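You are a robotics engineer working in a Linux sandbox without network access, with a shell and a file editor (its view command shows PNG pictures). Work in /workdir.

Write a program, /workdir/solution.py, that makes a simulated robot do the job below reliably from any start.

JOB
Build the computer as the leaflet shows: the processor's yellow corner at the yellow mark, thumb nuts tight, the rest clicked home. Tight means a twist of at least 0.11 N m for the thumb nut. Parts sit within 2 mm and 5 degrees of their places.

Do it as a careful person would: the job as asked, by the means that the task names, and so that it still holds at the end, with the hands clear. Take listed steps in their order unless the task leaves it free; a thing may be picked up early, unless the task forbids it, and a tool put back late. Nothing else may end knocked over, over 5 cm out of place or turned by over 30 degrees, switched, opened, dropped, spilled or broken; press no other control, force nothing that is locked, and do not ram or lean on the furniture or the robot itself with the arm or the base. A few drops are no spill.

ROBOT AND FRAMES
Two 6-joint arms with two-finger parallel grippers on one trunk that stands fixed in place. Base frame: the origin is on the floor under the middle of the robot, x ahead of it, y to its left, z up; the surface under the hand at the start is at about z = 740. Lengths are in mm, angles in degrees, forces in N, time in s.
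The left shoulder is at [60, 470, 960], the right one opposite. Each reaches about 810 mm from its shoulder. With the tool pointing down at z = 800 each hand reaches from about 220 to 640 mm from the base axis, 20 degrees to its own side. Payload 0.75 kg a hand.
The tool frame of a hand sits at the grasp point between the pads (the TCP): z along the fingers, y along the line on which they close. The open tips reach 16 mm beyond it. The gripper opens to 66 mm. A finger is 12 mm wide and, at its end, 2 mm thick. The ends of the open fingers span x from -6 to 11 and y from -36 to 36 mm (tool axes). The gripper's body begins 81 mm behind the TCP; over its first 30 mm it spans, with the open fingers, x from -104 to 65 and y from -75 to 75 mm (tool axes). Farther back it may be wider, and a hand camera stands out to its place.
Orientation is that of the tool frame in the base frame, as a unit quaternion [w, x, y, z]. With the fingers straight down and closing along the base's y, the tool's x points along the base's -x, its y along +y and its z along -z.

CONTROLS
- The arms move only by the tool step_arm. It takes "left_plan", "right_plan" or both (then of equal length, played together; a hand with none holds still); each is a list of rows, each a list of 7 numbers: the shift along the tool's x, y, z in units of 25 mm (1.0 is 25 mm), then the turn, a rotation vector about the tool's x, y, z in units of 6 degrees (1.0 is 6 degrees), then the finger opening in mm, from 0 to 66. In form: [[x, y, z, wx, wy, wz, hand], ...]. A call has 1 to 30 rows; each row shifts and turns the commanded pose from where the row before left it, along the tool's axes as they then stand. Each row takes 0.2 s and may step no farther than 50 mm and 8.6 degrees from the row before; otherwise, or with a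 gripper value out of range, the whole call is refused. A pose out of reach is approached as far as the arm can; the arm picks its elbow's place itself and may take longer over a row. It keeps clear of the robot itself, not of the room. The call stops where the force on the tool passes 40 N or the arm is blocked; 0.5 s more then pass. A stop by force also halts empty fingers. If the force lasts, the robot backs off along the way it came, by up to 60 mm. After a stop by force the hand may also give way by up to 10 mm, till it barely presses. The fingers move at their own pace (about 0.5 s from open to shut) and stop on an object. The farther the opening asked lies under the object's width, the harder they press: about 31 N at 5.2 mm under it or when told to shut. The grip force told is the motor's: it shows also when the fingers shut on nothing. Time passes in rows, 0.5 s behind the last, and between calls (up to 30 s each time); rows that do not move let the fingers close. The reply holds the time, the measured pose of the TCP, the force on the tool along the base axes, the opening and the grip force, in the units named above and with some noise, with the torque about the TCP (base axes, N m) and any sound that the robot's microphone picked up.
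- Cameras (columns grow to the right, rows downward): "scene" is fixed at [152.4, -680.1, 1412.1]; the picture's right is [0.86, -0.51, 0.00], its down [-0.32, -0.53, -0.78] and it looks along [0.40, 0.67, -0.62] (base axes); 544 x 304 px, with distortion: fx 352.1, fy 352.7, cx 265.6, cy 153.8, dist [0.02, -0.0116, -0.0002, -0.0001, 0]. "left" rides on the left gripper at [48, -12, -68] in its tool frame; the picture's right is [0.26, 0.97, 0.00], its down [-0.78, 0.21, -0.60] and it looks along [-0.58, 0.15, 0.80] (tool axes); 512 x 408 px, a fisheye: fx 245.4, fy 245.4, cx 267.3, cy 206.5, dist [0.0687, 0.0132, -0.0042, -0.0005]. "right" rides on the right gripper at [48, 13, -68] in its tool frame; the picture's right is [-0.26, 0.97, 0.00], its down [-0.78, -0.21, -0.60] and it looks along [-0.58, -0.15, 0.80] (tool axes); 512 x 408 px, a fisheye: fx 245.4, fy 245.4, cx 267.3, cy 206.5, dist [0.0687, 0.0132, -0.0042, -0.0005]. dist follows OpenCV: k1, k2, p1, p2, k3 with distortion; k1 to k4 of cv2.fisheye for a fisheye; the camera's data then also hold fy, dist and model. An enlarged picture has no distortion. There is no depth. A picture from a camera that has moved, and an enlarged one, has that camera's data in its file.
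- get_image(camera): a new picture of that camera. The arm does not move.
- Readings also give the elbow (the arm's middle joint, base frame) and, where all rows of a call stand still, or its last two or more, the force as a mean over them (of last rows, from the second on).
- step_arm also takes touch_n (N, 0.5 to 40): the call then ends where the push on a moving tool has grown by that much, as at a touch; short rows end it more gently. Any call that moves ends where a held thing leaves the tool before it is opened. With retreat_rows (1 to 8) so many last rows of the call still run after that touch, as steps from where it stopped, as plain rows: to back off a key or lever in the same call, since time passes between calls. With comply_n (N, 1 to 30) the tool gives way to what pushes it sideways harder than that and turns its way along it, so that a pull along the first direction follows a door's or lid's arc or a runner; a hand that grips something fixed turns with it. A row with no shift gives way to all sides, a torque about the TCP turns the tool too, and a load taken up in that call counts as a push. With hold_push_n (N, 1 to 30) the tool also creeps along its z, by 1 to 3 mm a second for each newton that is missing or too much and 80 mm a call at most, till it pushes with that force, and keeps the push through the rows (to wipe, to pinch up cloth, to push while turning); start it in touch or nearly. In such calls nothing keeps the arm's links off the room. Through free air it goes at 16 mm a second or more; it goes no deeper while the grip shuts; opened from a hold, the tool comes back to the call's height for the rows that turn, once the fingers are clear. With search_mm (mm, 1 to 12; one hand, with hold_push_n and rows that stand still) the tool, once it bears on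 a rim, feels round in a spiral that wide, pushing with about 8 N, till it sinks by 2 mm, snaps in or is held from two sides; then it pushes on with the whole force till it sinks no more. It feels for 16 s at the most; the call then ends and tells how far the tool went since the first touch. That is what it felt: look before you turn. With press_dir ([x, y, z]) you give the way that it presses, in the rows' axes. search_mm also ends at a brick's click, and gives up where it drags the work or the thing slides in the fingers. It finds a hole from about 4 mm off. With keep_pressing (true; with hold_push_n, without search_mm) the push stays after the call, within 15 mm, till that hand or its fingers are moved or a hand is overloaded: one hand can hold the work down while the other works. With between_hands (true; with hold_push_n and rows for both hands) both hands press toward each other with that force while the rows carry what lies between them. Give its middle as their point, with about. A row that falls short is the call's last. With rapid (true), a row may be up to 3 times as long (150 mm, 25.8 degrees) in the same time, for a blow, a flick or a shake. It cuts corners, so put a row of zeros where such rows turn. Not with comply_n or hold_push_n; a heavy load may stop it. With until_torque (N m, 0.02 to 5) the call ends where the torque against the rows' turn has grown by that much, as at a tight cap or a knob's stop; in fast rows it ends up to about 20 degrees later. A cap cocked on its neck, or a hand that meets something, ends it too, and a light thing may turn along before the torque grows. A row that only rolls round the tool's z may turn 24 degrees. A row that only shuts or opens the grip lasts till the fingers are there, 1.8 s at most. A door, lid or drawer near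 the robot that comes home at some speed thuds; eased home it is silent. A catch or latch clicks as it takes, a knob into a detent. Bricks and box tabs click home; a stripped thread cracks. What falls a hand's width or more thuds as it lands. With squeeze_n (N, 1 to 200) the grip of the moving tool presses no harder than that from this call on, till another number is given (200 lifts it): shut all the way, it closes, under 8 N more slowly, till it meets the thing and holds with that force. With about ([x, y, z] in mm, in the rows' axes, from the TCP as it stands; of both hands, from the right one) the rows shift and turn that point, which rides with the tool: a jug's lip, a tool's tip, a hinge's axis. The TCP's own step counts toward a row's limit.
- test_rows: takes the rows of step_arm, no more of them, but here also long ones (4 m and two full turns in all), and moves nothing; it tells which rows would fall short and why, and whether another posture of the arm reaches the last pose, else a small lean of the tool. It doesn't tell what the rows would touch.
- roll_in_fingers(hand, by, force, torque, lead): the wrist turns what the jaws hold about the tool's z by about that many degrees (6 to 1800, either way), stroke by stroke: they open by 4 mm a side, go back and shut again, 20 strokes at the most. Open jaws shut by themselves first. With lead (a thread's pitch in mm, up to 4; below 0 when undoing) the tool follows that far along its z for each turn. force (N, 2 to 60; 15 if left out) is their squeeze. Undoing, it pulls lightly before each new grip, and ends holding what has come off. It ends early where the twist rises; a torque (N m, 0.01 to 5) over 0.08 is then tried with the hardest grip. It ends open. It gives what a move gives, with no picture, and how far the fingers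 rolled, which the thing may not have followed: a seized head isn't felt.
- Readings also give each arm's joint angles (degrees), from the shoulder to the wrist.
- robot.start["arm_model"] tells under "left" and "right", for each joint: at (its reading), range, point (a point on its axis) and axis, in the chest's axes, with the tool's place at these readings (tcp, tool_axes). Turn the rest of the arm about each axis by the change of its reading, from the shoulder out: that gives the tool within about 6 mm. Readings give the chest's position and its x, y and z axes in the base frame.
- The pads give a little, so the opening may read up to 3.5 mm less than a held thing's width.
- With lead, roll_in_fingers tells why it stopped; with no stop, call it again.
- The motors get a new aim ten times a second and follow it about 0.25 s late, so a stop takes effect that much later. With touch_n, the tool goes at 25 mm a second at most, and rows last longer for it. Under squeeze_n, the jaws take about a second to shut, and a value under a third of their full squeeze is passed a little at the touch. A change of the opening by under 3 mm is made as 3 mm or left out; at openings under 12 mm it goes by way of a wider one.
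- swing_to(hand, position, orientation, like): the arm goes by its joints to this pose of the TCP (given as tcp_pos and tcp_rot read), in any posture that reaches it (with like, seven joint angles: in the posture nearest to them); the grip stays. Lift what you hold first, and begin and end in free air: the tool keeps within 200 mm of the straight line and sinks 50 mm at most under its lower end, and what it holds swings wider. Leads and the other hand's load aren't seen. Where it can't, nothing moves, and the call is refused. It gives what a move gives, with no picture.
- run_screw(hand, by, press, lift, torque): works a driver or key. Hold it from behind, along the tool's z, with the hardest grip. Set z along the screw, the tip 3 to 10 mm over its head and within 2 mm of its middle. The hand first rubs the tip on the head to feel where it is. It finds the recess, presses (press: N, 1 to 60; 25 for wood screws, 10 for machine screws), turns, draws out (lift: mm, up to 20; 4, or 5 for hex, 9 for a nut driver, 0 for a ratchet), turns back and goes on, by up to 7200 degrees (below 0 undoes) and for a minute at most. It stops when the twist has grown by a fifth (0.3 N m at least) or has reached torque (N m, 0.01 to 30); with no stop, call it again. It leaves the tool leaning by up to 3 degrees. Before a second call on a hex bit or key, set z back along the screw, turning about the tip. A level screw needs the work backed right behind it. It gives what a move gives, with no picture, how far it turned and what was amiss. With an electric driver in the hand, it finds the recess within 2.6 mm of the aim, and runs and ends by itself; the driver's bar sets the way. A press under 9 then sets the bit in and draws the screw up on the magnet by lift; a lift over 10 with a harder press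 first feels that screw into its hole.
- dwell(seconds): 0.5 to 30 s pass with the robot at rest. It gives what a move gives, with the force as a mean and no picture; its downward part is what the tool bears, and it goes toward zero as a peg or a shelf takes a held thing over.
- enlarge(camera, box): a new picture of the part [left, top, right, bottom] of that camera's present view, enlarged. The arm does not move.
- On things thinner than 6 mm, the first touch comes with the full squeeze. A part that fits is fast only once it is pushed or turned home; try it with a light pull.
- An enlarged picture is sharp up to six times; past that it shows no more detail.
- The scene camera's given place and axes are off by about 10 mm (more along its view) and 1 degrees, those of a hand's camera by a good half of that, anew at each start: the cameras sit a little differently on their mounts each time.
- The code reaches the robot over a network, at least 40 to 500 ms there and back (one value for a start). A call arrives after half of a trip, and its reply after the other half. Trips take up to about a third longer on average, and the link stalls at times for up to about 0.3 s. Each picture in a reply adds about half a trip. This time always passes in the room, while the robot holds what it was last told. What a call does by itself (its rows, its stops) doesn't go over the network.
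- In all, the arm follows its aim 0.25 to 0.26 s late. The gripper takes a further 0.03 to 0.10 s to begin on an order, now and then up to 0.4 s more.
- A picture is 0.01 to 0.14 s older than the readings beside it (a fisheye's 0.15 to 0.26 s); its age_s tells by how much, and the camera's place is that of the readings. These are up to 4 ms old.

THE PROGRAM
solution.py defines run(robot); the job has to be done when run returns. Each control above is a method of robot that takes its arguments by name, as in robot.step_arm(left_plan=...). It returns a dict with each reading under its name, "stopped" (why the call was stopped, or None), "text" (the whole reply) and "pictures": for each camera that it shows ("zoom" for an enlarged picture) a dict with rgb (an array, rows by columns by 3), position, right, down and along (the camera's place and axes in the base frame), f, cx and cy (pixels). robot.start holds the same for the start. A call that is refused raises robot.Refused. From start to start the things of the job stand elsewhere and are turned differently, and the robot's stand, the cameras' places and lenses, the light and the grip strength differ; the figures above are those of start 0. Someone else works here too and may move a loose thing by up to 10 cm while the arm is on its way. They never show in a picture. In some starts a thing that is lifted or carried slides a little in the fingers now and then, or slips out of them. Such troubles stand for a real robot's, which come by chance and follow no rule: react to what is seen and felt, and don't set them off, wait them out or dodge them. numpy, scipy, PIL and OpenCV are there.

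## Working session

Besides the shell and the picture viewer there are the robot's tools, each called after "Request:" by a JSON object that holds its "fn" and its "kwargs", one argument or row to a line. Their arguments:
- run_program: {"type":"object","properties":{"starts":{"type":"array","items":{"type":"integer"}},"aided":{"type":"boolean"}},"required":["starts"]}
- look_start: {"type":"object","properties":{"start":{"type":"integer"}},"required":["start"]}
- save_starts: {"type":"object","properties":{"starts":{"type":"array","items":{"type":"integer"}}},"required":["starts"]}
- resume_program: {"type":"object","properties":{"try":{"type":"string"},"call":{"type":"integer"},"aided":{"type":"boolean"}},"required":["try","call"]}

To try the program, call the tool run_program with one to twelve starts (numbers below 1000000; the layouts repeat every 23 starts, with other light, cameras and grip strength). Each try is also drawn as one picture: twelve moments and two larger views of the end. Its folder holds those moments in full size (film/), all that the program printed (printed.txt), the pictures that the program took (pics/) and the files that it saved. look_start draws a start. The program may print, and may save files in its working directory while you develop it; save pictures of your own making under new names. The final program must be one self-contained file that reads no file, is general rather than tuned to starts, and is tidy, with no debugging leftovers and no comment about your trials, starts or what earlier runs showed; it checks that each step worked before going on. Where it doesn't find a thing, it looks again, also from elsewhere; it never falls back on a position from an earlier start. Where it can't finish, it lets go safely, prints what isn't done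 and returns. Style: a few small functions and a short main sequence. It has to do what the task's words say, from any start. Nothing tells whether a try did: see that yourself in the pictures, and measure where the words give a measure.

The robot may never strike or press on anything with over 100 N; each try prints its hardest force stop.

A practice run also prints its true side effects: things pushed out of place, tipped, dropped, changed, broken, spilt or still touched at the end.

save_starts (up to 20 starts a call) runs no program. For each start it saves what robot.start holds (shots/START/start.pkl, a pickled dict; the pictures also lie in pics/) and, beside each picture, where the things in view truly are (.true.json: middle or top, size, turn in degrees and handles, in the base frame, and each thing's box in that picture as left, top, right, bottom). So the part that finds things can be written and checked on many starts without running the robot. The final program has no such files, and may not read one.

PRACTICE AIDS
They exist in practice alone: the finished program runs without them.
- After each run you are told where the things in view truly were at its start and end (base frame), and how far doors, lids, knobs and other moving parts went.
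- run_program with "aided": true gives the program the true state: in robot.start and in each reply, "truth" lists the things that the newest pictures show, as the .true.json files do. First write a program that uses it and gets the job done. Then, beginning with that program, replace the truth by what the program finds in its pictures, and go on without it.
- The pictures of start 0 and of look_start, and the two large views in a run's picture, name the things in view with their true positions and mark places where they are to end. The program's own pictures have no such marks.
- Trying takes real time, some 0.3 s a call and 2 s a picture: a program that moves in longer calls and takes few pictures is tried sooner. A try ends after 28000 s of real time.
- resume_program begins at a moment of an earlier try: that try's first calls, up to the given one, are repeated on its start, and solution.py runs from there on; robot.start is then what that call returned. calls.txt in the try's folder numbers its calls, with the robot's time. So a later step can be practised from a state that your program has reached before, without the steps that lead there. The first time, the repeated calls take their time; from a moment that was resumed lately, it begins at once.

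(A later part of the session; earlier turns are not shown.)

View /workdir/v/a.png

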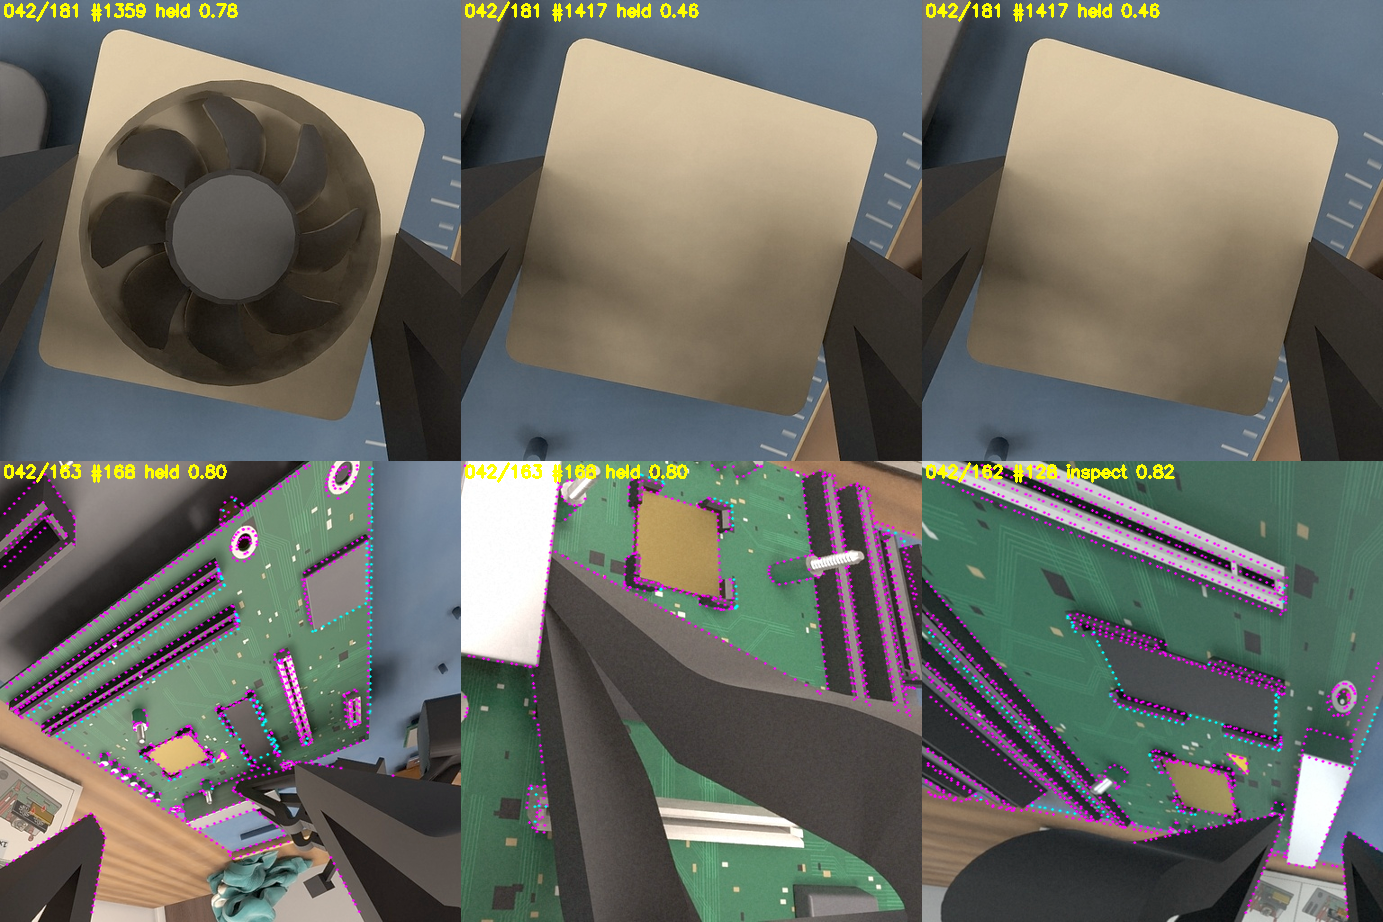

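```bash
cd /workdir/dev; wc -l src/*; cat src/a_geom.py src/b_vision.py
```

```text
   215 src/a_geom.py
   208 src/b_vision.py
   218 src/c_kit.py
    66 src/d_kin.py
   284 src/e_arm.py
   154 src/f_scene.py
   122 src/f_search.py
   213 src/g_plan.py
   290 src/h_skills.py
    61 src/i_screw.py
   112 src/j_drag.py
    88 src/k_main.py
  2031 total
from itertools import permutations, product

import cv2
import numpy as np
from scipy.spatial import ConvexHull
from scipy.spatial.transform import Rotation


# ---------------------------------------------------------------- geometry

X, Y, Z = np.eye(3)


def unit(v):
    v = np.asarray(v, float)
    return v / np.maximum(np.linalg.norm(v, axis=-1, keepdims=True), 1e-9)


def rot(v):
    """Rotation matrix of a rotation vector in degrees."""
    return Rotation.from_rotvec(np.radians(v)).as_matrix()


def rotvec(R):
    return np.degrees(Rotation.from_matrix(R[:3, :3]).as_rotvec())


def frame(p=(0, 0, 0), R=None):
    T = np.eye(4)
    T[:3, 3] = p
    if R is not None:
        T[:3, :3] = R
    return T


def inv(T):
    return frame(-T[:3, :3].T @ T[:3, 3], T[:3, :3].T)


def apply(T, points):
    return np.asarray(points, float) @ T[:3, :3].T + T[:3, 3]


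def twist(d):
    """Pose from a shift (mm) and a rotation vector (degrees)."""
    return frame(d[:3], rot(d[3:]))


def untwist(T):
    return np.r_[T[:3, 3], rotvec(T)]


def turned(T, v, about):
    """T turned by the rotation vector v (world axes) about a world point."""
    return frame(about, rot(v)) @ frame(-np.asarray(about, float)) @ T


def shifted(T, v):
    return frame(v) @ T


def angle(a, b):
    return np.degrees(np.arccos(np.clip(unit(a) @ unit(b), -1, 1)))


def heading(v):
    return np.degrees(np.arctan2(v[1], v[0]))


def wrap(a):
    return (a + 180) % 360 - 180


# ---------------------------------------------------------------- solid models

class Solid:
    """A convex solid with a colour; `side` is the colour of its upright faces."""

    def __init__(self, points, colour, side=None, weight=1.0):
        self.points = np.asarray(points, float)
        self.colour, self.weight = colour, weight
        self.side = colour if side is None else side
        hull = ConvexHull(self.points)
        self.planes, face = np.unique(hull.equations.round(4) + 0.0, axis=0, return_inverse=True)
        face = face.ravel()
        self.edges = [(*np.delete(tri, k), face[i], face[j])
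                      for i, tri in enumerate(hull.simplices)
                      for k, j in enumerate(hull.neighbors[i]) if j > i and face[i] != face[j]]


def prism(outline, z0, z1, colour, **more):
    return Solid([(x, y, z) for x, y in outline for z in (z0, z1)], colour, **more)


def box(x0, x1, y0, y1, z0, z1, colour, **more):
    return prism([(x0, y0), (x1, y0), (x1, y1), (x0, y1)], z0, z1, colour, **more)


def block(x, y, dx, dy, z0, z1, colour, **more):
    return box(x - dx / 2, x + dx / 2, y - dy / 2, y + dy / 2, z0, z1, colour, **more)


def disc(x, y, r, z0, z1, colour, sides=16, turn=0, **more):
    a = np.radians(turn + np.arange(sides) * 360 / sides)
    r = r * (1.012 if sides == 16 else 1)
    return prism(np.c_[x + r * np.cos(a), y + r * np.sin(a)], z0, z1, colour, **more)


class Shape:
    """Solids joined to one rigid model, with sample points along their edges."""

    def __init__(self, solids, spacing=1.0):
        self.solids = solids
        count = max(len(s.planes) for s in solids)
        self.planes = np.array([s.planes[np.arange(count) % len(s.planes)] for s in solids], np.float32)
        self.low = np.array([s.points.min(0) for s in solids])
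        self.high = np.array([s.points.max(0) for s in solids])
        self.centres = (self.low + self.high) / 2
        self.radii = np.linalg.norm(self.high - self.low, axis=1) / 2
        self.colours = np.array([[s.side, s.colour] for s in solids], float)
        rows = []
        for k, s in enumerate(solids):
            for a, b, f, g in s.edges if s.weight else ():
                a, b = s.points[a], s.points[b]
                length = np.linalg.norm(b - a)
                if length > 0.4:
                    n = max(1, int(length / max(spacing, length / 150)))
                    rest = np.r_[(b - a) / length, s.planes[f, :3], s.planes[g, :3], length / n, s.weight, k]
                    rows.append(np.c_[a + np.outer((np.arange(n) + 0.5) / n, b - a), np.tile(rest, (n, 1))])
        self.samples = np.vstack(rows) if rows else np.zeros((0, 15))
        self.middle = (self.low.min(0) + self.high.max(0)) / 2
        self.radius = np.linalg.norm(self.high.max(0) - self.middle)

    def cast(self, origin, rays):
        """Depth, solid and face normal of the first hit of each ray that hits."""
        to = self.centres - origin
        ray, solid = np.nonzero((rays @ to.T) > np.sqrt(np.maximum((to ** 2).sum(1) - self.radii ** 2, 0))
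                                - 1e9 * ((to ** 2).sum(1) < self.radii ** 2))
        step = 1 / np.where(np.abs(rays) < 1e-9, 1e-9, rays)[ray]
        t0, t1 = (self.low[solid] - origin) * step, (self.high[solid] - origin) * step
        near = np.minimum(t0, t1).max(1) <= np.maximum(t0, t1).min(1)
        ray, solid = ray[near], solid[near]
        height = (self.planes[..., :3] @ origin + self.planes[..., 3])[solid]
        slope = np.einsum('nfk,nk->nf', self.planes[solid, :, :3], rays[ray].astype(np.float32))
        t = -height / np.where(np.abs(slope) < 1e-9, 1e-9, slope)
        entry = np.where(slope <= -1e-9, t, -np.inf)
        depth, face = entry.max(1, initial=-np.inf), entry.argmax(1) if len(ray) else ray
        hit = (depth <= np.where(slope > -1e-9, t, np.inf).min(1, initial=np.inf)) & (depth > 0)
        order = np.flatnonzero(hit)[np.argsort(-depth[hit])]
        return ray[order], depth[order], solid[order], self.planes[solid[order], face[order], :3]

    def skin(self, spacing):
        """Points spread over the surface, corners included."""
        points = []
        for s in self.solids:
            for corners in s.points[ConvexHull(s.points).simplices]:
                n = int(np.linalg.norm(corners - corners[[1, 2, 0]], axis=1).max() / spacing * 1.5) + 1
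                points += [np.array([i, j, n - i - j]) @ corners / n for i in range(n + 1) for j in range(n + 1 - i)]
        points = np.array(points)
        points = points[np.unique((points / spacing).round(), axis=0, return_index=True)[1]]
        return np.vstack([points] + [s.points for s in self.solids if len(s.points) <= 8])

    def dots(self, count):
        """The shape's colours, and random points of its surface with their normals and the numbers of their colours."""
        hulls = [ConvexHull(s.points) for s in self.solids]
        corners = np.vstack([hull.points[hull.simplices] for hull in hulls])
        normals = np.vstack([hull.equations[:, :3] for hull in hulls])
        solid = np.concatenate([[k] * len(hull.simplices) for k, hull in enumerate(hulls)])
        area = np.linalg.norm(np.cross(corners[:, 1] - corners[:, 0], corners[:, 2] - corners[:, 0]), axis=1)
        rng = np.random.default_rng(0)
        face = np.searchsorted(np.cumsum(area), (np.arange(2 * count) + 0.5) * area.sum() / (2 * count))
        points = np.einsum('nk,nkj->nj', rng.dirichlet([1, 1, 1], len(face)), corners[face])
        bare = np.flatnonzero(np.min([self.distance(points + d * normals[face]) for d in (0.06, 2.2)], 0) > 0.03)
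        bare = bare[np.unique(np.linspace(0, len(bare) - 1, count).astype(int))]
        face = face[bare]
        palette, number = np.unique(self.colours[solid[face], (normals[face, 2] > 0.7).astype(int)], axis=0, return_inverse=True)
        return 0.85 * palette, points[bare], normals[face], number.ravel()

    def distance(self, points, within=30):
        """Roughly how far each point lies outside the shape."""
        found = np.full(len(points), float(within))
        close = np.flatnonzero(((points > self.low.min(0) - within) & (points < self.high.max(0) + within)).all(1))
        outside = np.maximum(np.maximum(self.low - points[close, None], points[close, None] - self.high), 0)
        boxed = np.linalg.norm(outside, axis=2)
        point, solid = np.nonzero(boxed < within)
        planes = self.planes[solid]
        faced = (np.einsum('nfk,nk->nf', planes[..., :3], points[close[point]]) + planes[..., 3]).max(1, initial=-99)
        np.minimum.at(found, close[point], np.where(faced > 0, np.maximum(faced, boxed[point, solid]), faced))
        return found


class Body:
    """A shape at a pose in the world."""

    def __init__(self, shape, pose):
        self.shape, self.pose = shape, pose

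    def distance(self, points):
        return self.shape.distance(apply(inv(self.pose), points))


def cast(bodies, origin, rays):
    """Depth, body index, normal and shaded colour of what each ray meets first."""
    n = len(rays)
    depth, index, normal, colour = np.full(n, np.inf), np.full(n, -1), np.zeros((n, 3)), np.full((n, 3), np.nan)
    for k, body in enumerate(bodies):
        back = inv(body.pose)
        ray, t, solid, face = body.shape.cast(apply(back, origin), rays @ back[:3, :3].T)
        first = t < depth[ray]
        ray, solid, face = ray[first], solid[first], face[first]
        depth[ray], index[ray], normal[ray] = t[first], k, face @ body.pose[:3, :3].T
        colour[ray] = body.shape.colours[solid, (face[:, 2] > 0.7).astype(int)]
    return depth, index, normal, colour * (0.65 + 0.35 * np.clip(normal[:, 2:], -0.5, 1))


# ---------------------------------------------------------------- pictures and model fitting

def tone(rgb):
    """Colours on a scale on which shade and colour cast are mere offsets."""
    return np.log(np.asarray(rgb, np.float32) + 18)


class Shot:
    """A picture and the pose of the camera that took it."""

    def __init__(self, picture, pose, hands=()):
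        self.rgb, self.pose, self.hands = picture['rgb'], pose, list(hands)
        self.size = np.array(self.rgb.shape[1::-1])
        self.f = np.array([picture['f'], picture.get('fy', picture['f'])])
        self.c = np.array([picture['cx'], picture['cy']]) - 0.5
        self.model = picture.get('model')
        self.k = picture.get('dist')
        self.slopes = {}

    def bend(self, a):
        """Distorted radius in focal lengths at an angle from the axis."""
        if self.model == 'fisheye':
            return a * (1 + sum(k * a ** (2 * i + 2) for i, k in enumerate(self.k)))
        r = np.tan(np.minimum(a, 1.4))
        return r * (1 + self.k[0] * r ** 2 + self.k[1] * np.minimum(r, 1.2) ** 4) if self.model else r

    def project(self, points):
        q = apply(inv(self.pose), points)
        r = np.maximum(np.hypot(q[..., 0], q[..., 1]), 1e-9)
        a = np.minimum(np.arctan2(r, q[..., 2]), 1.6)
        return q[..., :2] * (self.bend(a) / r)[..., None] * self.f + self.c

    def rays(self, pixels):
        q = (pixels - self.c) / self.f
        r = np.maximum(np.linalg.norm(q, axis=-1), 1e-9)
        table = np.linspace(0, 1.4, 1500)
        a = np.interp(r, self.bend(table), table)
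        return np.concatenate([q * (np.sin(a) / r)[..., None], np.cos(a)[..., None]], -1) @ self.pose[:3, :3].T

    def inside(self, pixels, margin=4):
        ok = ((pixels > margin) & (pixels < self.size - 1 - margin)).all(-1)
        if self.model == 'fisheye':
            ok &= np.linalg.norm(pixels - self.c, axis=-1) < 1.1 * self.f[0] - margin
        return ok

    def slope(self, blur):
        """Colour gradients along x and y, scaled to the height of a step."""
        if blur not in self.slopes:
            smooth = cv2.GaussianBlur(tone(self.rgb), (0, 0), blur)
            gain = 2.5 * np.hypot(blur, 1) / 8
            self.slopes[blur] = np.dstack([cv2.Sobel(smooth, -1, 1, 0, scale=gain),
                                           cv2.Sobel(smooth, -1, 0, 1, scale=gain)])
        return self.slopes[blur]


def lookup(image, pixels):
    flat = pixels.reshape(len(pixels), -1, 2).astype(np.float32)
    parts = [cv2.remap(image[..., i:i + 3], flat, None, cv2.INTER_LINEAR) for i in range(0, image.shape[2], 3)]
    return np.concatenate(parts, -1).reshape(*pixels.shape[:-1], -1)


class Edges:
    """The edges of some bodies that a shot should show, with the colour step across each."""

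    def __init__(self, shot, bodies, others, gap=5.0):
        self.shot = shot
        eye = shot.pose[:3, 3]
        found = [self.facing(body, gap) for body in bodies]
        points, tangents, weight = (np.concatenate(part) for part in zip(*found))
        pixels = shot.project(points)
        along = unit(shot.project(points + 0.1 * tangents) - pixels)
        across = along[:, ::-1] * [-1, 1]
        n, distance = len(points), np.linalg.norm(points - eye, axis=1)
        sides = [shot.rays(pixels + side * across) for side in (1.2, -1.2)]
        depth, index, normal, colour = cast(bodies + others, eye, np.vstack([unit(points - eye), *sides]))
        ok = (depth[:n] > distance - 0.4) & (np.minimum(depth[n:2 * n], depth[2 * n:]) > distance * 0.96 - 2)
        tones = tone(np.nan_to_num(colour[n:], nan=120))
        step = tones[:n] - tones[n:]
        size = np.linalg.norm(step, axis=1)
        known = (index[n:2 * n] >= 0) & (index[2 * n:] >= 0)
        crease = (normal[n:2 * n] * normal[2 * n:]).sum(1) < 0.8
        signed = size > np.where(known, 0.4, 1.2)
        ok &= signed | ((crease | (size > 0.15)) & (np.maximum(tones[:n], tones[n:]).max(1) > 4.0))
        self.points, self.pixels, self.across = points[ok], pixels[ok], across[ok]
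        self.step, self.signed = unit(step)[ok].astype(np.float32), signed[ok]
        self.weight = (weight * np.where(signed, np.minimum(size, 1), 0.3))[ok]

    def facing(self, body, gap):
        """Samples of one body that face the camera, thinned to a gap in pixels."""
        shot, rows = self.shot, body.shape.samples
        view = apply(inv(body.pose), shot.pose[:3, 3]) - rows[:, :3]
        front = [(view * rows[:, k:k + 3]).sum(1) > 0 for k in (6, 9)]
        sharp = (rows[:, 6:9] * rows[:, 9:12]).sum(1) < 0.8
        rows = rows[(front[0] != front[1]) | (front[0] & sharp)]
        points, tangents = apply(body.pose, rows[:, :3]), rows[:, 3:6] @ body.pose[:3, :3].T
        pixels = shot.project(points)
        length = np.linalg.norm(shot.project(points + tangents * rows[:, 12:13]) - pixels, axis=1)
        total = np.cumsum(np.minimum(length, gap) * shot.inside(pixels)) // gap
        keep = np.diff(total, prepend=0) > 0
        return points[keep], tangents[keep], rows[keep, 13]

    def motion(self, base):
        """Pixel motion of the samples per unit of each of the six pose changes in the base frame."""
        local = apply(inv(base), self.points)
        moves = [self.shot.project(apply(base @ twist(0.05 * d), local)) for d in np.eye(6)]
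        return (np.stack(moves, -1) - self.pixels[..., None]) / 0.05

    def response(self, pixels, blur, some=slice(None)):
        """How well the picture at these pixels (samples by trials) looks like each edge, from 0 to 1."""
        g = lookup(self.shot.slope(blur), pixels)
        across, step = self.across[some, None].astype(np.float32), self.step[some, None]
        normal = g[..., :3] * across[..., :1] + g[..., 3:] * across[..., 1:]
        skew = np.linalg.norm(g[..., :3] * across[..., 1:] - g[..., 3:] * across[..., :1], axis=-1)
        size = np.linalg.norm(normal, axis=-1)
        match = (normal * step).sum(-1)
        match = np.where(self.signed[some, None], match - 0.4 * np.sqrt(np.maximum(size ** 2 - match ** 2, 0)), size)
        match = np.maximum(match - 0.7 * skew, 0)
        return match / (match + 0.25)

    def measure(self, reach, blur):
        """Offset to the best edge nearby along each sample's normal, and its strength."""
        offsets = np.arange(-reach, reach + 0.1, 0.5)
        score = self.response(self.pixels[:, None] + offsets[:, None] * self.across[:, None], blur)
        peak = (score[:, 1:-1] >= score[:, :-2]) & (score[:, 1:-1] > score[:, 2:])
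        best = (score[:, 1:-1] * peak * np.exp(-0.7 * (offsets[1:-1] / reach) ** 2)).argmax(1)
        rows = np.arange(len(best))
        a, b, c = (score[rows, best + k] for k in range(3))
        exact = offsets[best + 1] + 0.25 * np.clip((c - a) / np.maximum(2 * b - a - c, 1e-6), -1, 1)
        return exact, b * peak[rows, best] * (b > 0.15)


class Fit:
    """The rigid move that lays some bodies onto their edges in the shots.

    `spread` gives the expected error (mm and degrees) along and about the axes of `base`:
    six numbers, or the square root of a covariance matrix.
    """

    def __init__(self, shots, bodies, others, base, spread, search=True):
        self.shots, self.bodies, self.others = shots, bodies, others
        self.base, self.spread = base, np.diag(spread) if np.ndim(spread) == 1 else spread
        self.change, self.score, self.count = np.zeros(6), 0.0, 0
        self.doubt = self.spread @ self.spread.T
        if search:
            self.search()
        for reach, blur in ((5, 1.3), (3, 0.9)):
            self.refine(reach, blur)

    @property
    def move(self):
        return self.base @ twist(self.change) @ inv(self.base)

    @property
    def good(self):
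        return self.score > 0.4 and self.count > 12

    def edges(self, gap):
        bodies = [Body(b.shape, self.move @ b.pose) for b in self.bodies]
        found = [Edges(shot, bodies, self.others, gap) for shot in self.shots]
        return [e for e in found if len(e.points) > 3]

    def search(self, trials=500):
        """Annealed random search through the expected error, from blurred to sharp."""
        rng = np.random.default_rng(0)
        sets = []
        for e in self.edges(5):
            some = rng.permutation(len(e.points))[:400 // len(self.shots)]
            sets.append((e, some, e.motion(self.base)[some] @ self.spread))
        if not sets:
            return
        motion = np.concatenate([m for _, _, m in sets])
        metric = np.einsum('nij,nik->jk', motion, motion) / len(motion)
        wide = np.sqrt(np.trace(metric))
        pool, blurs = np.zeros((1, 6)), [b for b in (9, 6, 6, 4, 4, 2.5, 2.5, 1.3) if b < max(0.5 * wide, 3)]
        for k, blur in enumerate(blurs):
            scatter = np.linalg.cholesky(np.linalg.inv(np.eye(6) + (k > 0) * metric / blur ** 2))
            count = trials * (1 if k else 4)
            pool = np.vstack([pool, pool[rng.integers(len(pool), size=count)] + rng.normal(size=(count, 6)) @ scatter.T])
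            score = sum(e.weight[some] @ e.response(e.pixels[some, None] + np.einsum('nij,tj->nti', m, pool), blur, some)
                        for e, some, m in sets) / sum(e.weight[some].sum() for e, some, _ in sets)
            pool = pool[np.argsort(0.002 * (pool ** 2).sum(1) - score)[:24 if k < 3 else 8]]
        self.change = self.spread @ pool[0]

    def refine(self, reach, blur):
        """Robust least squares on the distances to the nearest matching edges."""
        found = self.edges(4)
        if not found:
            self.score, self.count = 0.0, 0
            return
        base = self.base @ twist(self.change)
        J = np.vstack([np.einsum('ni,nij->nj', e.across, e.motion(base)) for e in found])
        offset, strength = (np.concatenate(part) for part in zip(*(e.measure(reach, blur) for e in found)))
        weight = np.concatenate([e.weight for e in found])
        prior, d = np.linalg.inv(self.spread @ self.spread.T), np.zeros(6)
        for scale in np.geomspace(0.6 * reach, 0.25 * reach, 6):
            w = weight * strength / (1 + ((offset - J @ d) / scale) ** 2) ** 2
            information = J.T @ (J * w[:, None]) + prior
            d = np.linalg.solve(information, J.T @ (w * offset) - prior @ self.change)
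        self.change = untwist(twist(self.change) @ twist(d))
        good = (np.abs(offset - J @ d) < 1.3) & (strength > 0)
        self.score, self.count = (weight * good).sum() / weight.sum(), int(good.sum())
        self.doubt = np.linalg.inv(information)


def hue(rgb):
    """Colour without its brightness."""
    t = tone(rgb)
    return t - t.mean(-1, keepdims=True)
```

```bash
cd /workdir/dev; cat src/c_kit.py
```

```text
# ---------------------------------------------------------------- the kit
# The world frame is the kit's: its origin is the middle of the mat's top, its axes are the base's.

BLUE, WOOD, GREY, BLACK, GREEN = (77, 106, 139), (135, 108, 80), (112, 121, 129), (28, 30, 32), (64, 110, 88)
WHITE, GOLD, DARK, RED, TEAL = (215, 225, 228), (170, 160, 94), (75, 82, 86), (142, 33, 30), (50, 145, 152)
YELLOW, COPPER, PURPLE, CREAM = (230, 209, 84), (140, 80, 38), (80, 45, 125), (226, 226, 212)
STEEL, LIME, SLATE, OLIVE = (200, 215, 215), (90, 186, 100), (50, 70, 95), (100, 110, 35)
ROSE, MAROON, MOSS, ASH = (165, 50, 58), (95, 20, 22), (55, 95, 78), (85, 86, 92)
QUARTERS = ((1, 1), (-1, 1), (-1, -1), (1, -1))
BOARD_HOLES = ((-90, -90), (90, 90), (-50, -90), (-30, 90))


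def rounded(x, y, dx, dy, r, z0, z1, colour, **more):
    a = np.radians([0, 30, 60, 90])
    return prism([(x + sx * (dx / 2 - r + r * c), y + sy * (dy / 2 - r + r * s))
                  for sx, sy in QUARTERS for c, s in zip(np.cos(a), np.sin(a))], z0, z1, colour, **more)


def socket(x, y, dx, dy, wall, z0, z1, reach=(999, 999), colour=ASH, side=BLACK, weight=0.4):
    """Walls with a bevelled mouth round an opening; they may only reach some way from its corners."""
    walls, half = [], np.array([dx, dy]) / 2
    for axis, sign in product((0, 1), (1, -1)):
        u, v, gap = half[axis], half[1 - axis] + wall * (half[axis] <= half[1 - axis]), half[1 - axis] - reach[1 - axis]
        profile = (u + wall, z0), (u + wall, z1), (u + 0.45 * wall, z1), (u, z1 - 0.75 * wall), (u, z0)
        walls += [Solid([(*np.add((x, y), (sign * a, b)[::1 - 2 * axis]), z) for a, z in profile for b in span], colour, side, weight)
                  for span in (((gap, v), (-gap, -v)) if gap > 0 else ((-v, v),))]
    return walls


BENCH = Shape([
    box(-215, 400, -800, 800, -40, -8, WOOD, weight=0),
    block(0, 0, 355.5, 831.2, -8, 0, BLUE, side=WOOD, weight=0.5),
    *[box(-180, 180, s * 418.3, s * 432, -8, 12.7, WOOD, weight=0.2) for s in (1, -1)],
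    *[disc(-120, y, 2.2, 0, 7, SLATE, sides=6, weight=0) for y in (135, 83, 31, -21)],
    block(-115, 210, 20, 20, 0, 10, BLUE, weight=0), *[block(50, y, 170, 10, 0, 12, BLUE, weight=0) for y in (230, 350)],
    *[block(110, y, 78, 15, 0, 17, SLATE, weight=0) for y in (-300, -360)],
    *[block(90, y, 137, 7, 0, 7.9, SLATE, weight=0) for y in (-195, -240)]])
PLATE = Shape([
    rounded(45, 0, 219.6, 300, 8, 0, 10, GREY, side=DARK),
    *[disc(45.1 + x, 39.8 + y, 5.6, 10, 18.4, (225, 215, 140), sides=6, side=(95, 82, 45)) for x, y in BOARD_HOLES],
    *[disc(45.1 + x, 39.8 + y, 2.4, 18.4, 28.3, STEEL, weight=0.5) for x, y in BOARD_HOLES[:2]],
    *[disc(45.1 + x, 39.8 + y, 2.2, 18.4, 24, GREY, weight=0) for x, y in BOARD_HOLES[2:]],
    disc(-29.8, -110.6, 13.9, 10, 28, DARK, side=BLACK), disc(-29.8, -110.6, 9.6, 28, 28.1, (8, 8, 8)),
    *[wall for y in (-93, -127) for wall in socket(95.5, y, 70.6, 7.6, 4.1, 10, 31.9, colour=GREY)]])
LEAFLET = Shape([box(195, 400, -300, 300, -8, 300, WHITE, weight=0)])

BOARD = Shape([
    block(0, 0, 200, 200, 0, 2, GREEN),
    block(42, 12, 38.1, 38.1, 2, 3.8, GOLD), *socket(42, 12, 38.4, 38.4, 2.9, 2, 7.1, (8.2, 8.2)),
    block(-16, 25, 20.1, 70, 2, 3.7, ASH, side=BLACK), *socket(-16, 25, 22.6, 72.6, 2.1, 2, 7.5, (2.3, 27.2)),
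    prism([(10.6, 31.2), (10.6, 43.4), (22.7, 43.4)], 2, 2.1, YELLOW),
    block(-84, -50, 27.3, 29.3, 2, 6.2, ASH, side=BLACK),
    *[wall for x, y, length in ((-88, 46.4, 25.8), (-52, 16, 86.7))
      for wall in socket(x, y, 2, length, 2.95, 2, 8.6, colour=WHITE, side=DARK)],
    *[wall for y in (-65.9, -87.9) for wall in socket(30, y, 128.4, 2, 2.95, 2, 8.6)],
    box(-14.8, 74.9, 76.2, 99.8, 2, 29.1, STEEL, side=MOSS),
    *[disc(42, y, 4.5, 2, 13.8, WHITE, side=MOSS, weight=0.5) for y in (-40, 64)],
    *[disc(42, y, 2, 13.8, 25, STEEL, weight=0) for y in (-40, 64)],
    *[disc(88, 12 * k - 22, 3.1, 2, 9.6, WHITE, side=MOSS) for k in range(7)],
    *[disc(x, y, r, 2, z, colour) for x, y in BOARD_HOLES for r, z, colour in ((5.7, 2.1, WHITE), (3, 2.2, BLACK))]])
PROCESSOR = Shape([block(0, 0, 38, 38, 0, 1.3, GREEN), block(0, 0, 33.8, 33.8, 1.3, 4, (150, 161, 154)),
                   prism([(-16.5, 16.5), (-16.5, 3.5), (-3.5, 16.5)], 4, 4.1, YELLOW)])
COOLER = Shape([block(0, 0, 36, 36, 0, 9.4, COPPER, weight=0), block(0, 0, 52.2, 78.4, 9.4, 31.8, COPPER, weight=0.6),
                block(0, 0, 18, 119.8, 6.5, 8.5, STEEL), *[disc(0, y, 3.05, 8.5, 8.6, BLACK) for y in (52, -52)],
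                *socket(0, 0, 50.9, 50.9, 1.95, 31.8, 36.6, (9.6, 9.6))])
FAN = Shape([rounded(0, 0, 50.1, 50.1, 3, 0, 15.2, CREAM, side=(157, 157, 140)), disc(0, 0, 22.9, 15.2, 15.3, (57, 57, 53))])
SINK = Shape([block(0, 0, 22, 72, 0, 4.5, (38, 18, 78), side=PURPLE),
              *[block(x, 0, 2, 72, 4.5, 14, (125, 85, 165), side=(50, 28, 95), weight=1 if abs(x) > 8 else 0.4)
                for x in range(-10, 11, 4)]])
NUT = Shape([disc(0, 0, 5.3, 0, 29, RED, side=MAROON), disc(0, 0, 8.8, 29, 41.8, MAROON, side=MAROON),
             disc(0, 0, 8.1, 41.8, 43, RED, side=MAROON)])
MEMORY = Shape([block(0, 0, 132.2, 7.4, 5.8, 36, ROSE), box(-66.5, -35, -3.8, 3.8, 33.8, 36.1, WHITE),
                block(0, 0, 128, 1.6, 0, 6, OLIVE, weight=0.5)])
GRAPHICS = Shape([box(-8, 8, -83.9, 78.2, 5.6, 70.6, DARK, side=(60, 70, 80)), box(-9, 9, 78.2, 79.2, 5.6, 75, STEEL, weight=0.3),
                  block(0, 0, 1.6, 86, 0, 5.6, OLIVE, weight=0.5)])
SOUND = Shape([box(-5.9, 5.9, -59.4, 46.9, 6, 57, YELLOW), box(-9, 9, 46.9, 48.1, 6, 61, STEEL, weight=0.3),
               block(0, 0, 1.6, 25, 0, 6, OLIVE, weight=0.5)])
DRIVE = Shape([block(0, 0, 69.6, 6.9, 0, 100, TEAL)])
BUTTON = Shape([disc(0, 0, 9, 0, 17, SLATE, weight=0.3), disc(0, 0, 11.95, 17, 23.5, LIME, side=(60, 135, 70)),
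                disc(0, 0, 8, 23.5, 25.5, LIME, weight=0)])

FINGER = [Solid([(x, y, 15) for x in (-2.2, 7.8) for y in (0, 1.4)]
                + [(x, y, -39) for x in (-20.4, 19.3) for y in (4.8, 22.9)], BLACK),
          Solid([(x, y, z) for z, xs, ys in ((-39, (-20.4, 19.3), (4.8, 22.9)), (-52, (-25, 29), (6, 28)),
                                             (-81, (-22, 22), (8, 28))) for x in xs for y in ys], BLACK, weight=0)]
FINGERS = Shape(FINGER), Shape([Solid(s.points * [1, -1, 1], BLACK, weight=s.weight) for s in FINGER])
PALM = Shape([box(-22, 22, -75, 75, -108, -81, BLACK, weight=0), box(-30, 30, -32, 32, -215, -108, BLACK, weight=0),
              box(-104, -30, -23, 23, -140, -96, BLACK, weight=0)])


PINCH = np.array([2.8, 0, 10])


class Grasp:
    """A way to hold a part: the tool's pose in the part's frame, the width held, and how much to shun it."""

    def __init__(self, pose, width, cost=0.0):
        self.pose, self.width, self.cost, self.meant = pose, width, cost, pose

    def square(self):
        """Let the pads lie flat on the part, as they were meant to."""
        axis, pinch = self.meant[:3, 1], apply(self.pose, PINCH)
        pose = turned(self.pose, np.degrees(np.cross(self.pose[:3, 1], axis)), pinch)
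        self.pose = shifted(pose, axis * (axis @ (apply(self.meant, PINCH) - pinch)))


def pinches(point, axis, width, way=-Z, tilts=range(-65, 66, 5), cost=0.0):
    """Grasps that close along `axis` and reach as deep as `point` along `way`, tilted about that axis."""
    found = []
    for tilt in tilts:
        along = rot(np.multiply(axis, tilt)) @ way
        middle = point - 5 * way * (np.cos(np.radians(tilt)) + abs(np.sin(np.radians(tilt))))
        for across in (axis, -axis):
            R = np.array([np.cross(across, along), across, along]).T
            found.append(Grasp(frame(middle - R @ PINCH, R), width, cost))
    return found


def slid(point, along, offsets, price, *how, cost=0.0, **more):
    """The same pinches at several offsets along a line, at a price for each mm."""
    return [g for d in offsets for g in pinches(np.array(point) + d * along, *how, cost=cost + price * abs(d), **more)]


def round_pinches(point, width, tilts=range(-90, 91, 10)):
    return [g for turn in range(0, 180, 15) for g in pinches(np.array(point), rot(Z * turn) @ Y, width, tilts=tilts)]


class Kind:
    """A kind of part: its shape, where the kit keeps it, how it can be held, and the turns that leave it alike.

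    `rest` is how it may be put down on the mat, if at all.
    """

    def __init__(self, name, shape, homes, grasps, turns=(0,), rest=None, weight=0.3):
        self.name, self.shape, self.homes, self.grasps, self.turns = name, shape, homes, grasps, turns
        self.rest, self.weight = rest, weight
        self.tools, self.costs = np.array([grasp.pose for grasp in grasps]), np.array([grasp.cost for grasp in grasps])
        self.top = shape.high[(shape.low[:, :2] <= 1.5).all(1) & (shape.high[:, :2] >= -1.5).all(1), 2].max()
        self.palette, *self.dots = shape.dots(300)
        self.hull = shape.skin(shape.radius / 3)
        self.skin = shape.skin(max(5, shape.radius / 8))

    def alike(self, pose):
        return np.array([pose @ frame(R=rot(Z * turn)) for turn in self.turns])


ANY_TURN, UPRIGHT, LYING = range(0, 360, 15), frame(), frame((-20, 0, 5.3), rot(84 * Y))
KINDS = {kind.name: kind for kind in (
    Kind('plate', PLATE, [(0, 0, 0)], round_pinches((-29.8, -110.6, 15), 27.8, range(-40, 41, 20))
         + [g for y in (-93, -127) for g in slid((95.5, y, 19), X, range(-30, 31, 15), 0, Y, 15.6, tilts=range(-50, 51, 10))]),
    Kind('motherboard', BOARD, [(50, 290, 12)], slid((12, 88.1, 8), X, (0, -10), 0.02, Y, 23.8), weight=2.5),
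    Kind('processor', PROCESSOR, [(-115, 210, 10)],
         [g for a, b in ((X, Y), (Y, X)) for g in slid((0, 0, 0.5), a, (0, -4, 4), 0.1, b, 38)], rest=UPRIGHT),
    Kind('cooler', COOLER, [(-115, 330, 0)], slid((0, 0, 18), Y, (0, -10, 10, -20, 20), 0.05, X, 52.2), (0, 180), UPRIGHT),
    Kind('thumb nut', NUT, [(-120, y, 0) for y in (135, 83, 31, -21)], round_pinches((0, 0, 30.5), 17.5), ANY_TURN, LYING),
    Kind('fan', FAN, [(-120, -90, 0)],
         [g for a, b in ((X, Y), (Y, X)) for g in slid((0, 0, 5.5), a, (0, -7, 7), 0.05, b, 50)], (0, 90, 180, 270), UPRIGHT),
    Kind('heat sink', SINK, [(-135, -185, 0)], slid((0, 0, 6), Y, (0, -12, 12, -24, 24), 0.03, X, 22), (0, 180), UPRIGHT),
    Kind('memory stick', MEMORY, [(90, -195, 2), (90, -240, 2)],
         [g for z in (19, 24) for g in slid((0, 0, z), X, range(-45, 46, 15), 0.04, Y, 7.1, cost=z / 30 - 0.6)]),
    Kind('sound card', SOUND, [(-85, -315, 2)], slid((0, -5, 36), Y, range(-30, 31, 15), 0.03, X, 11.8)),
    Kind('graphics card', GRAPHICS, [(-20, -315, 2)], slid((0, 0, 48), Y, range(-45, 46, 15), 0.03, X, 16)),
    Kind('power button', BUTTON, [(-140, -290, 0)], round_pinches((0, 0, 18), 24), ANY_TURN, UPRIGHT),
    Kind('drive', DRIVE, [(110, -300, 0), (110, -360, 0)], slid((0, 0, 78), X, (0, -15, 15), 0.03, Y, 6.9)))}


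class Part(Body):
    """A part; `seen` tells that its place is roughly known, `sure` that it can serve as a landmark."""

    def __init__(self, kind, home):
        super().__init__(kind.shape, frame(home))
        self.kind, self.seen, self.sure, self.fitted = kind, True, True, kind.name == 'plate'
        self.rested, self.clicked = self.pose, False

    @property
    def middle(self):
        return apply(self.pose, self.shape.middle)

    def level(self):
        """Roll a round part that lies on its side till its y is level, as its grasps need that."""
        axis = self.pose[:3, 2]
        if self.kind.turns is ANY_TURN and axis[2] < 0.9:
            y = unit(np.cross(Z, axis))
            self.pose = frame(self.pose[:3, 3], np.array([np.cross(y, axis), y, axis]).T)

    def like(self, goal):
        """Of the poses that are like the goal, the one nearest to the part's."""
        turn = rotvec(inv(goal) @ self.pose)[2]
        if self.kind.turns is not ANY_TURN:
            turn = min(self.kind.turns, key=lambda option: abs(wrap(option - turn)))
        return goal @ frame(R=rot(Z * turn))


class Seat:
    """A place on a host for a kind of part.

    Its guides begin `entry` mm higher, and hold the part from `inside` mm on; `force` is the most that clicks it home.
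    """

    def __init__(self, name, host, at, entry, inside, force=0):
        self.name, self.host, self.at, self.entry, self.inside, self.force = name, host, frame(at), entry, inside, force


STEPS = (
    Seat('motherboard', 'plate', (45.2, 39.7, 18.5), 10.5, 3.5),
    *[Seat('thumb nut', 'plate', (x, y, 25), 4.3, 1.5) for x, y in ((-44.9, -50.2), (135.1, 129.8))],
    Seat('processor', 'motherboard', (42, 12, 4), 3, 4),
    Seat('cooler', 'motherboard', (42, 12, 8), 10.5, 4),
    *[Seat('thumb nut', 'motherboard', (42, y, 21.2), 4.3, 1.5) for y in (-40, 64)],
    Seat('heat sink', 'motherboard', (-16, 25, 4), 3, 3.5, 26),
    Seat('fan', 'cooler', (0, 0, 32), 4, 3.5, 26),
    *[Seat('memory stick', 'motherboard', (30, y, 4), 5, 3.2, 26) for y in (-65.9, -87.9)],
    Seat('sound card', 'motherboard', (-88, 46.4, 4), 5, 3.2, 26),
    Seat('graphics card', 'motherboard', (-52, 16, 4), 5, 3.2, 26),
    Seat('power button', 'plate', (-29.8, -110.6, 12), 16, 10, 20),
    *[Seat('drive', 'plate', (95.5, y, 10), 22, 16, 26) for y in (-93, -127)])
```

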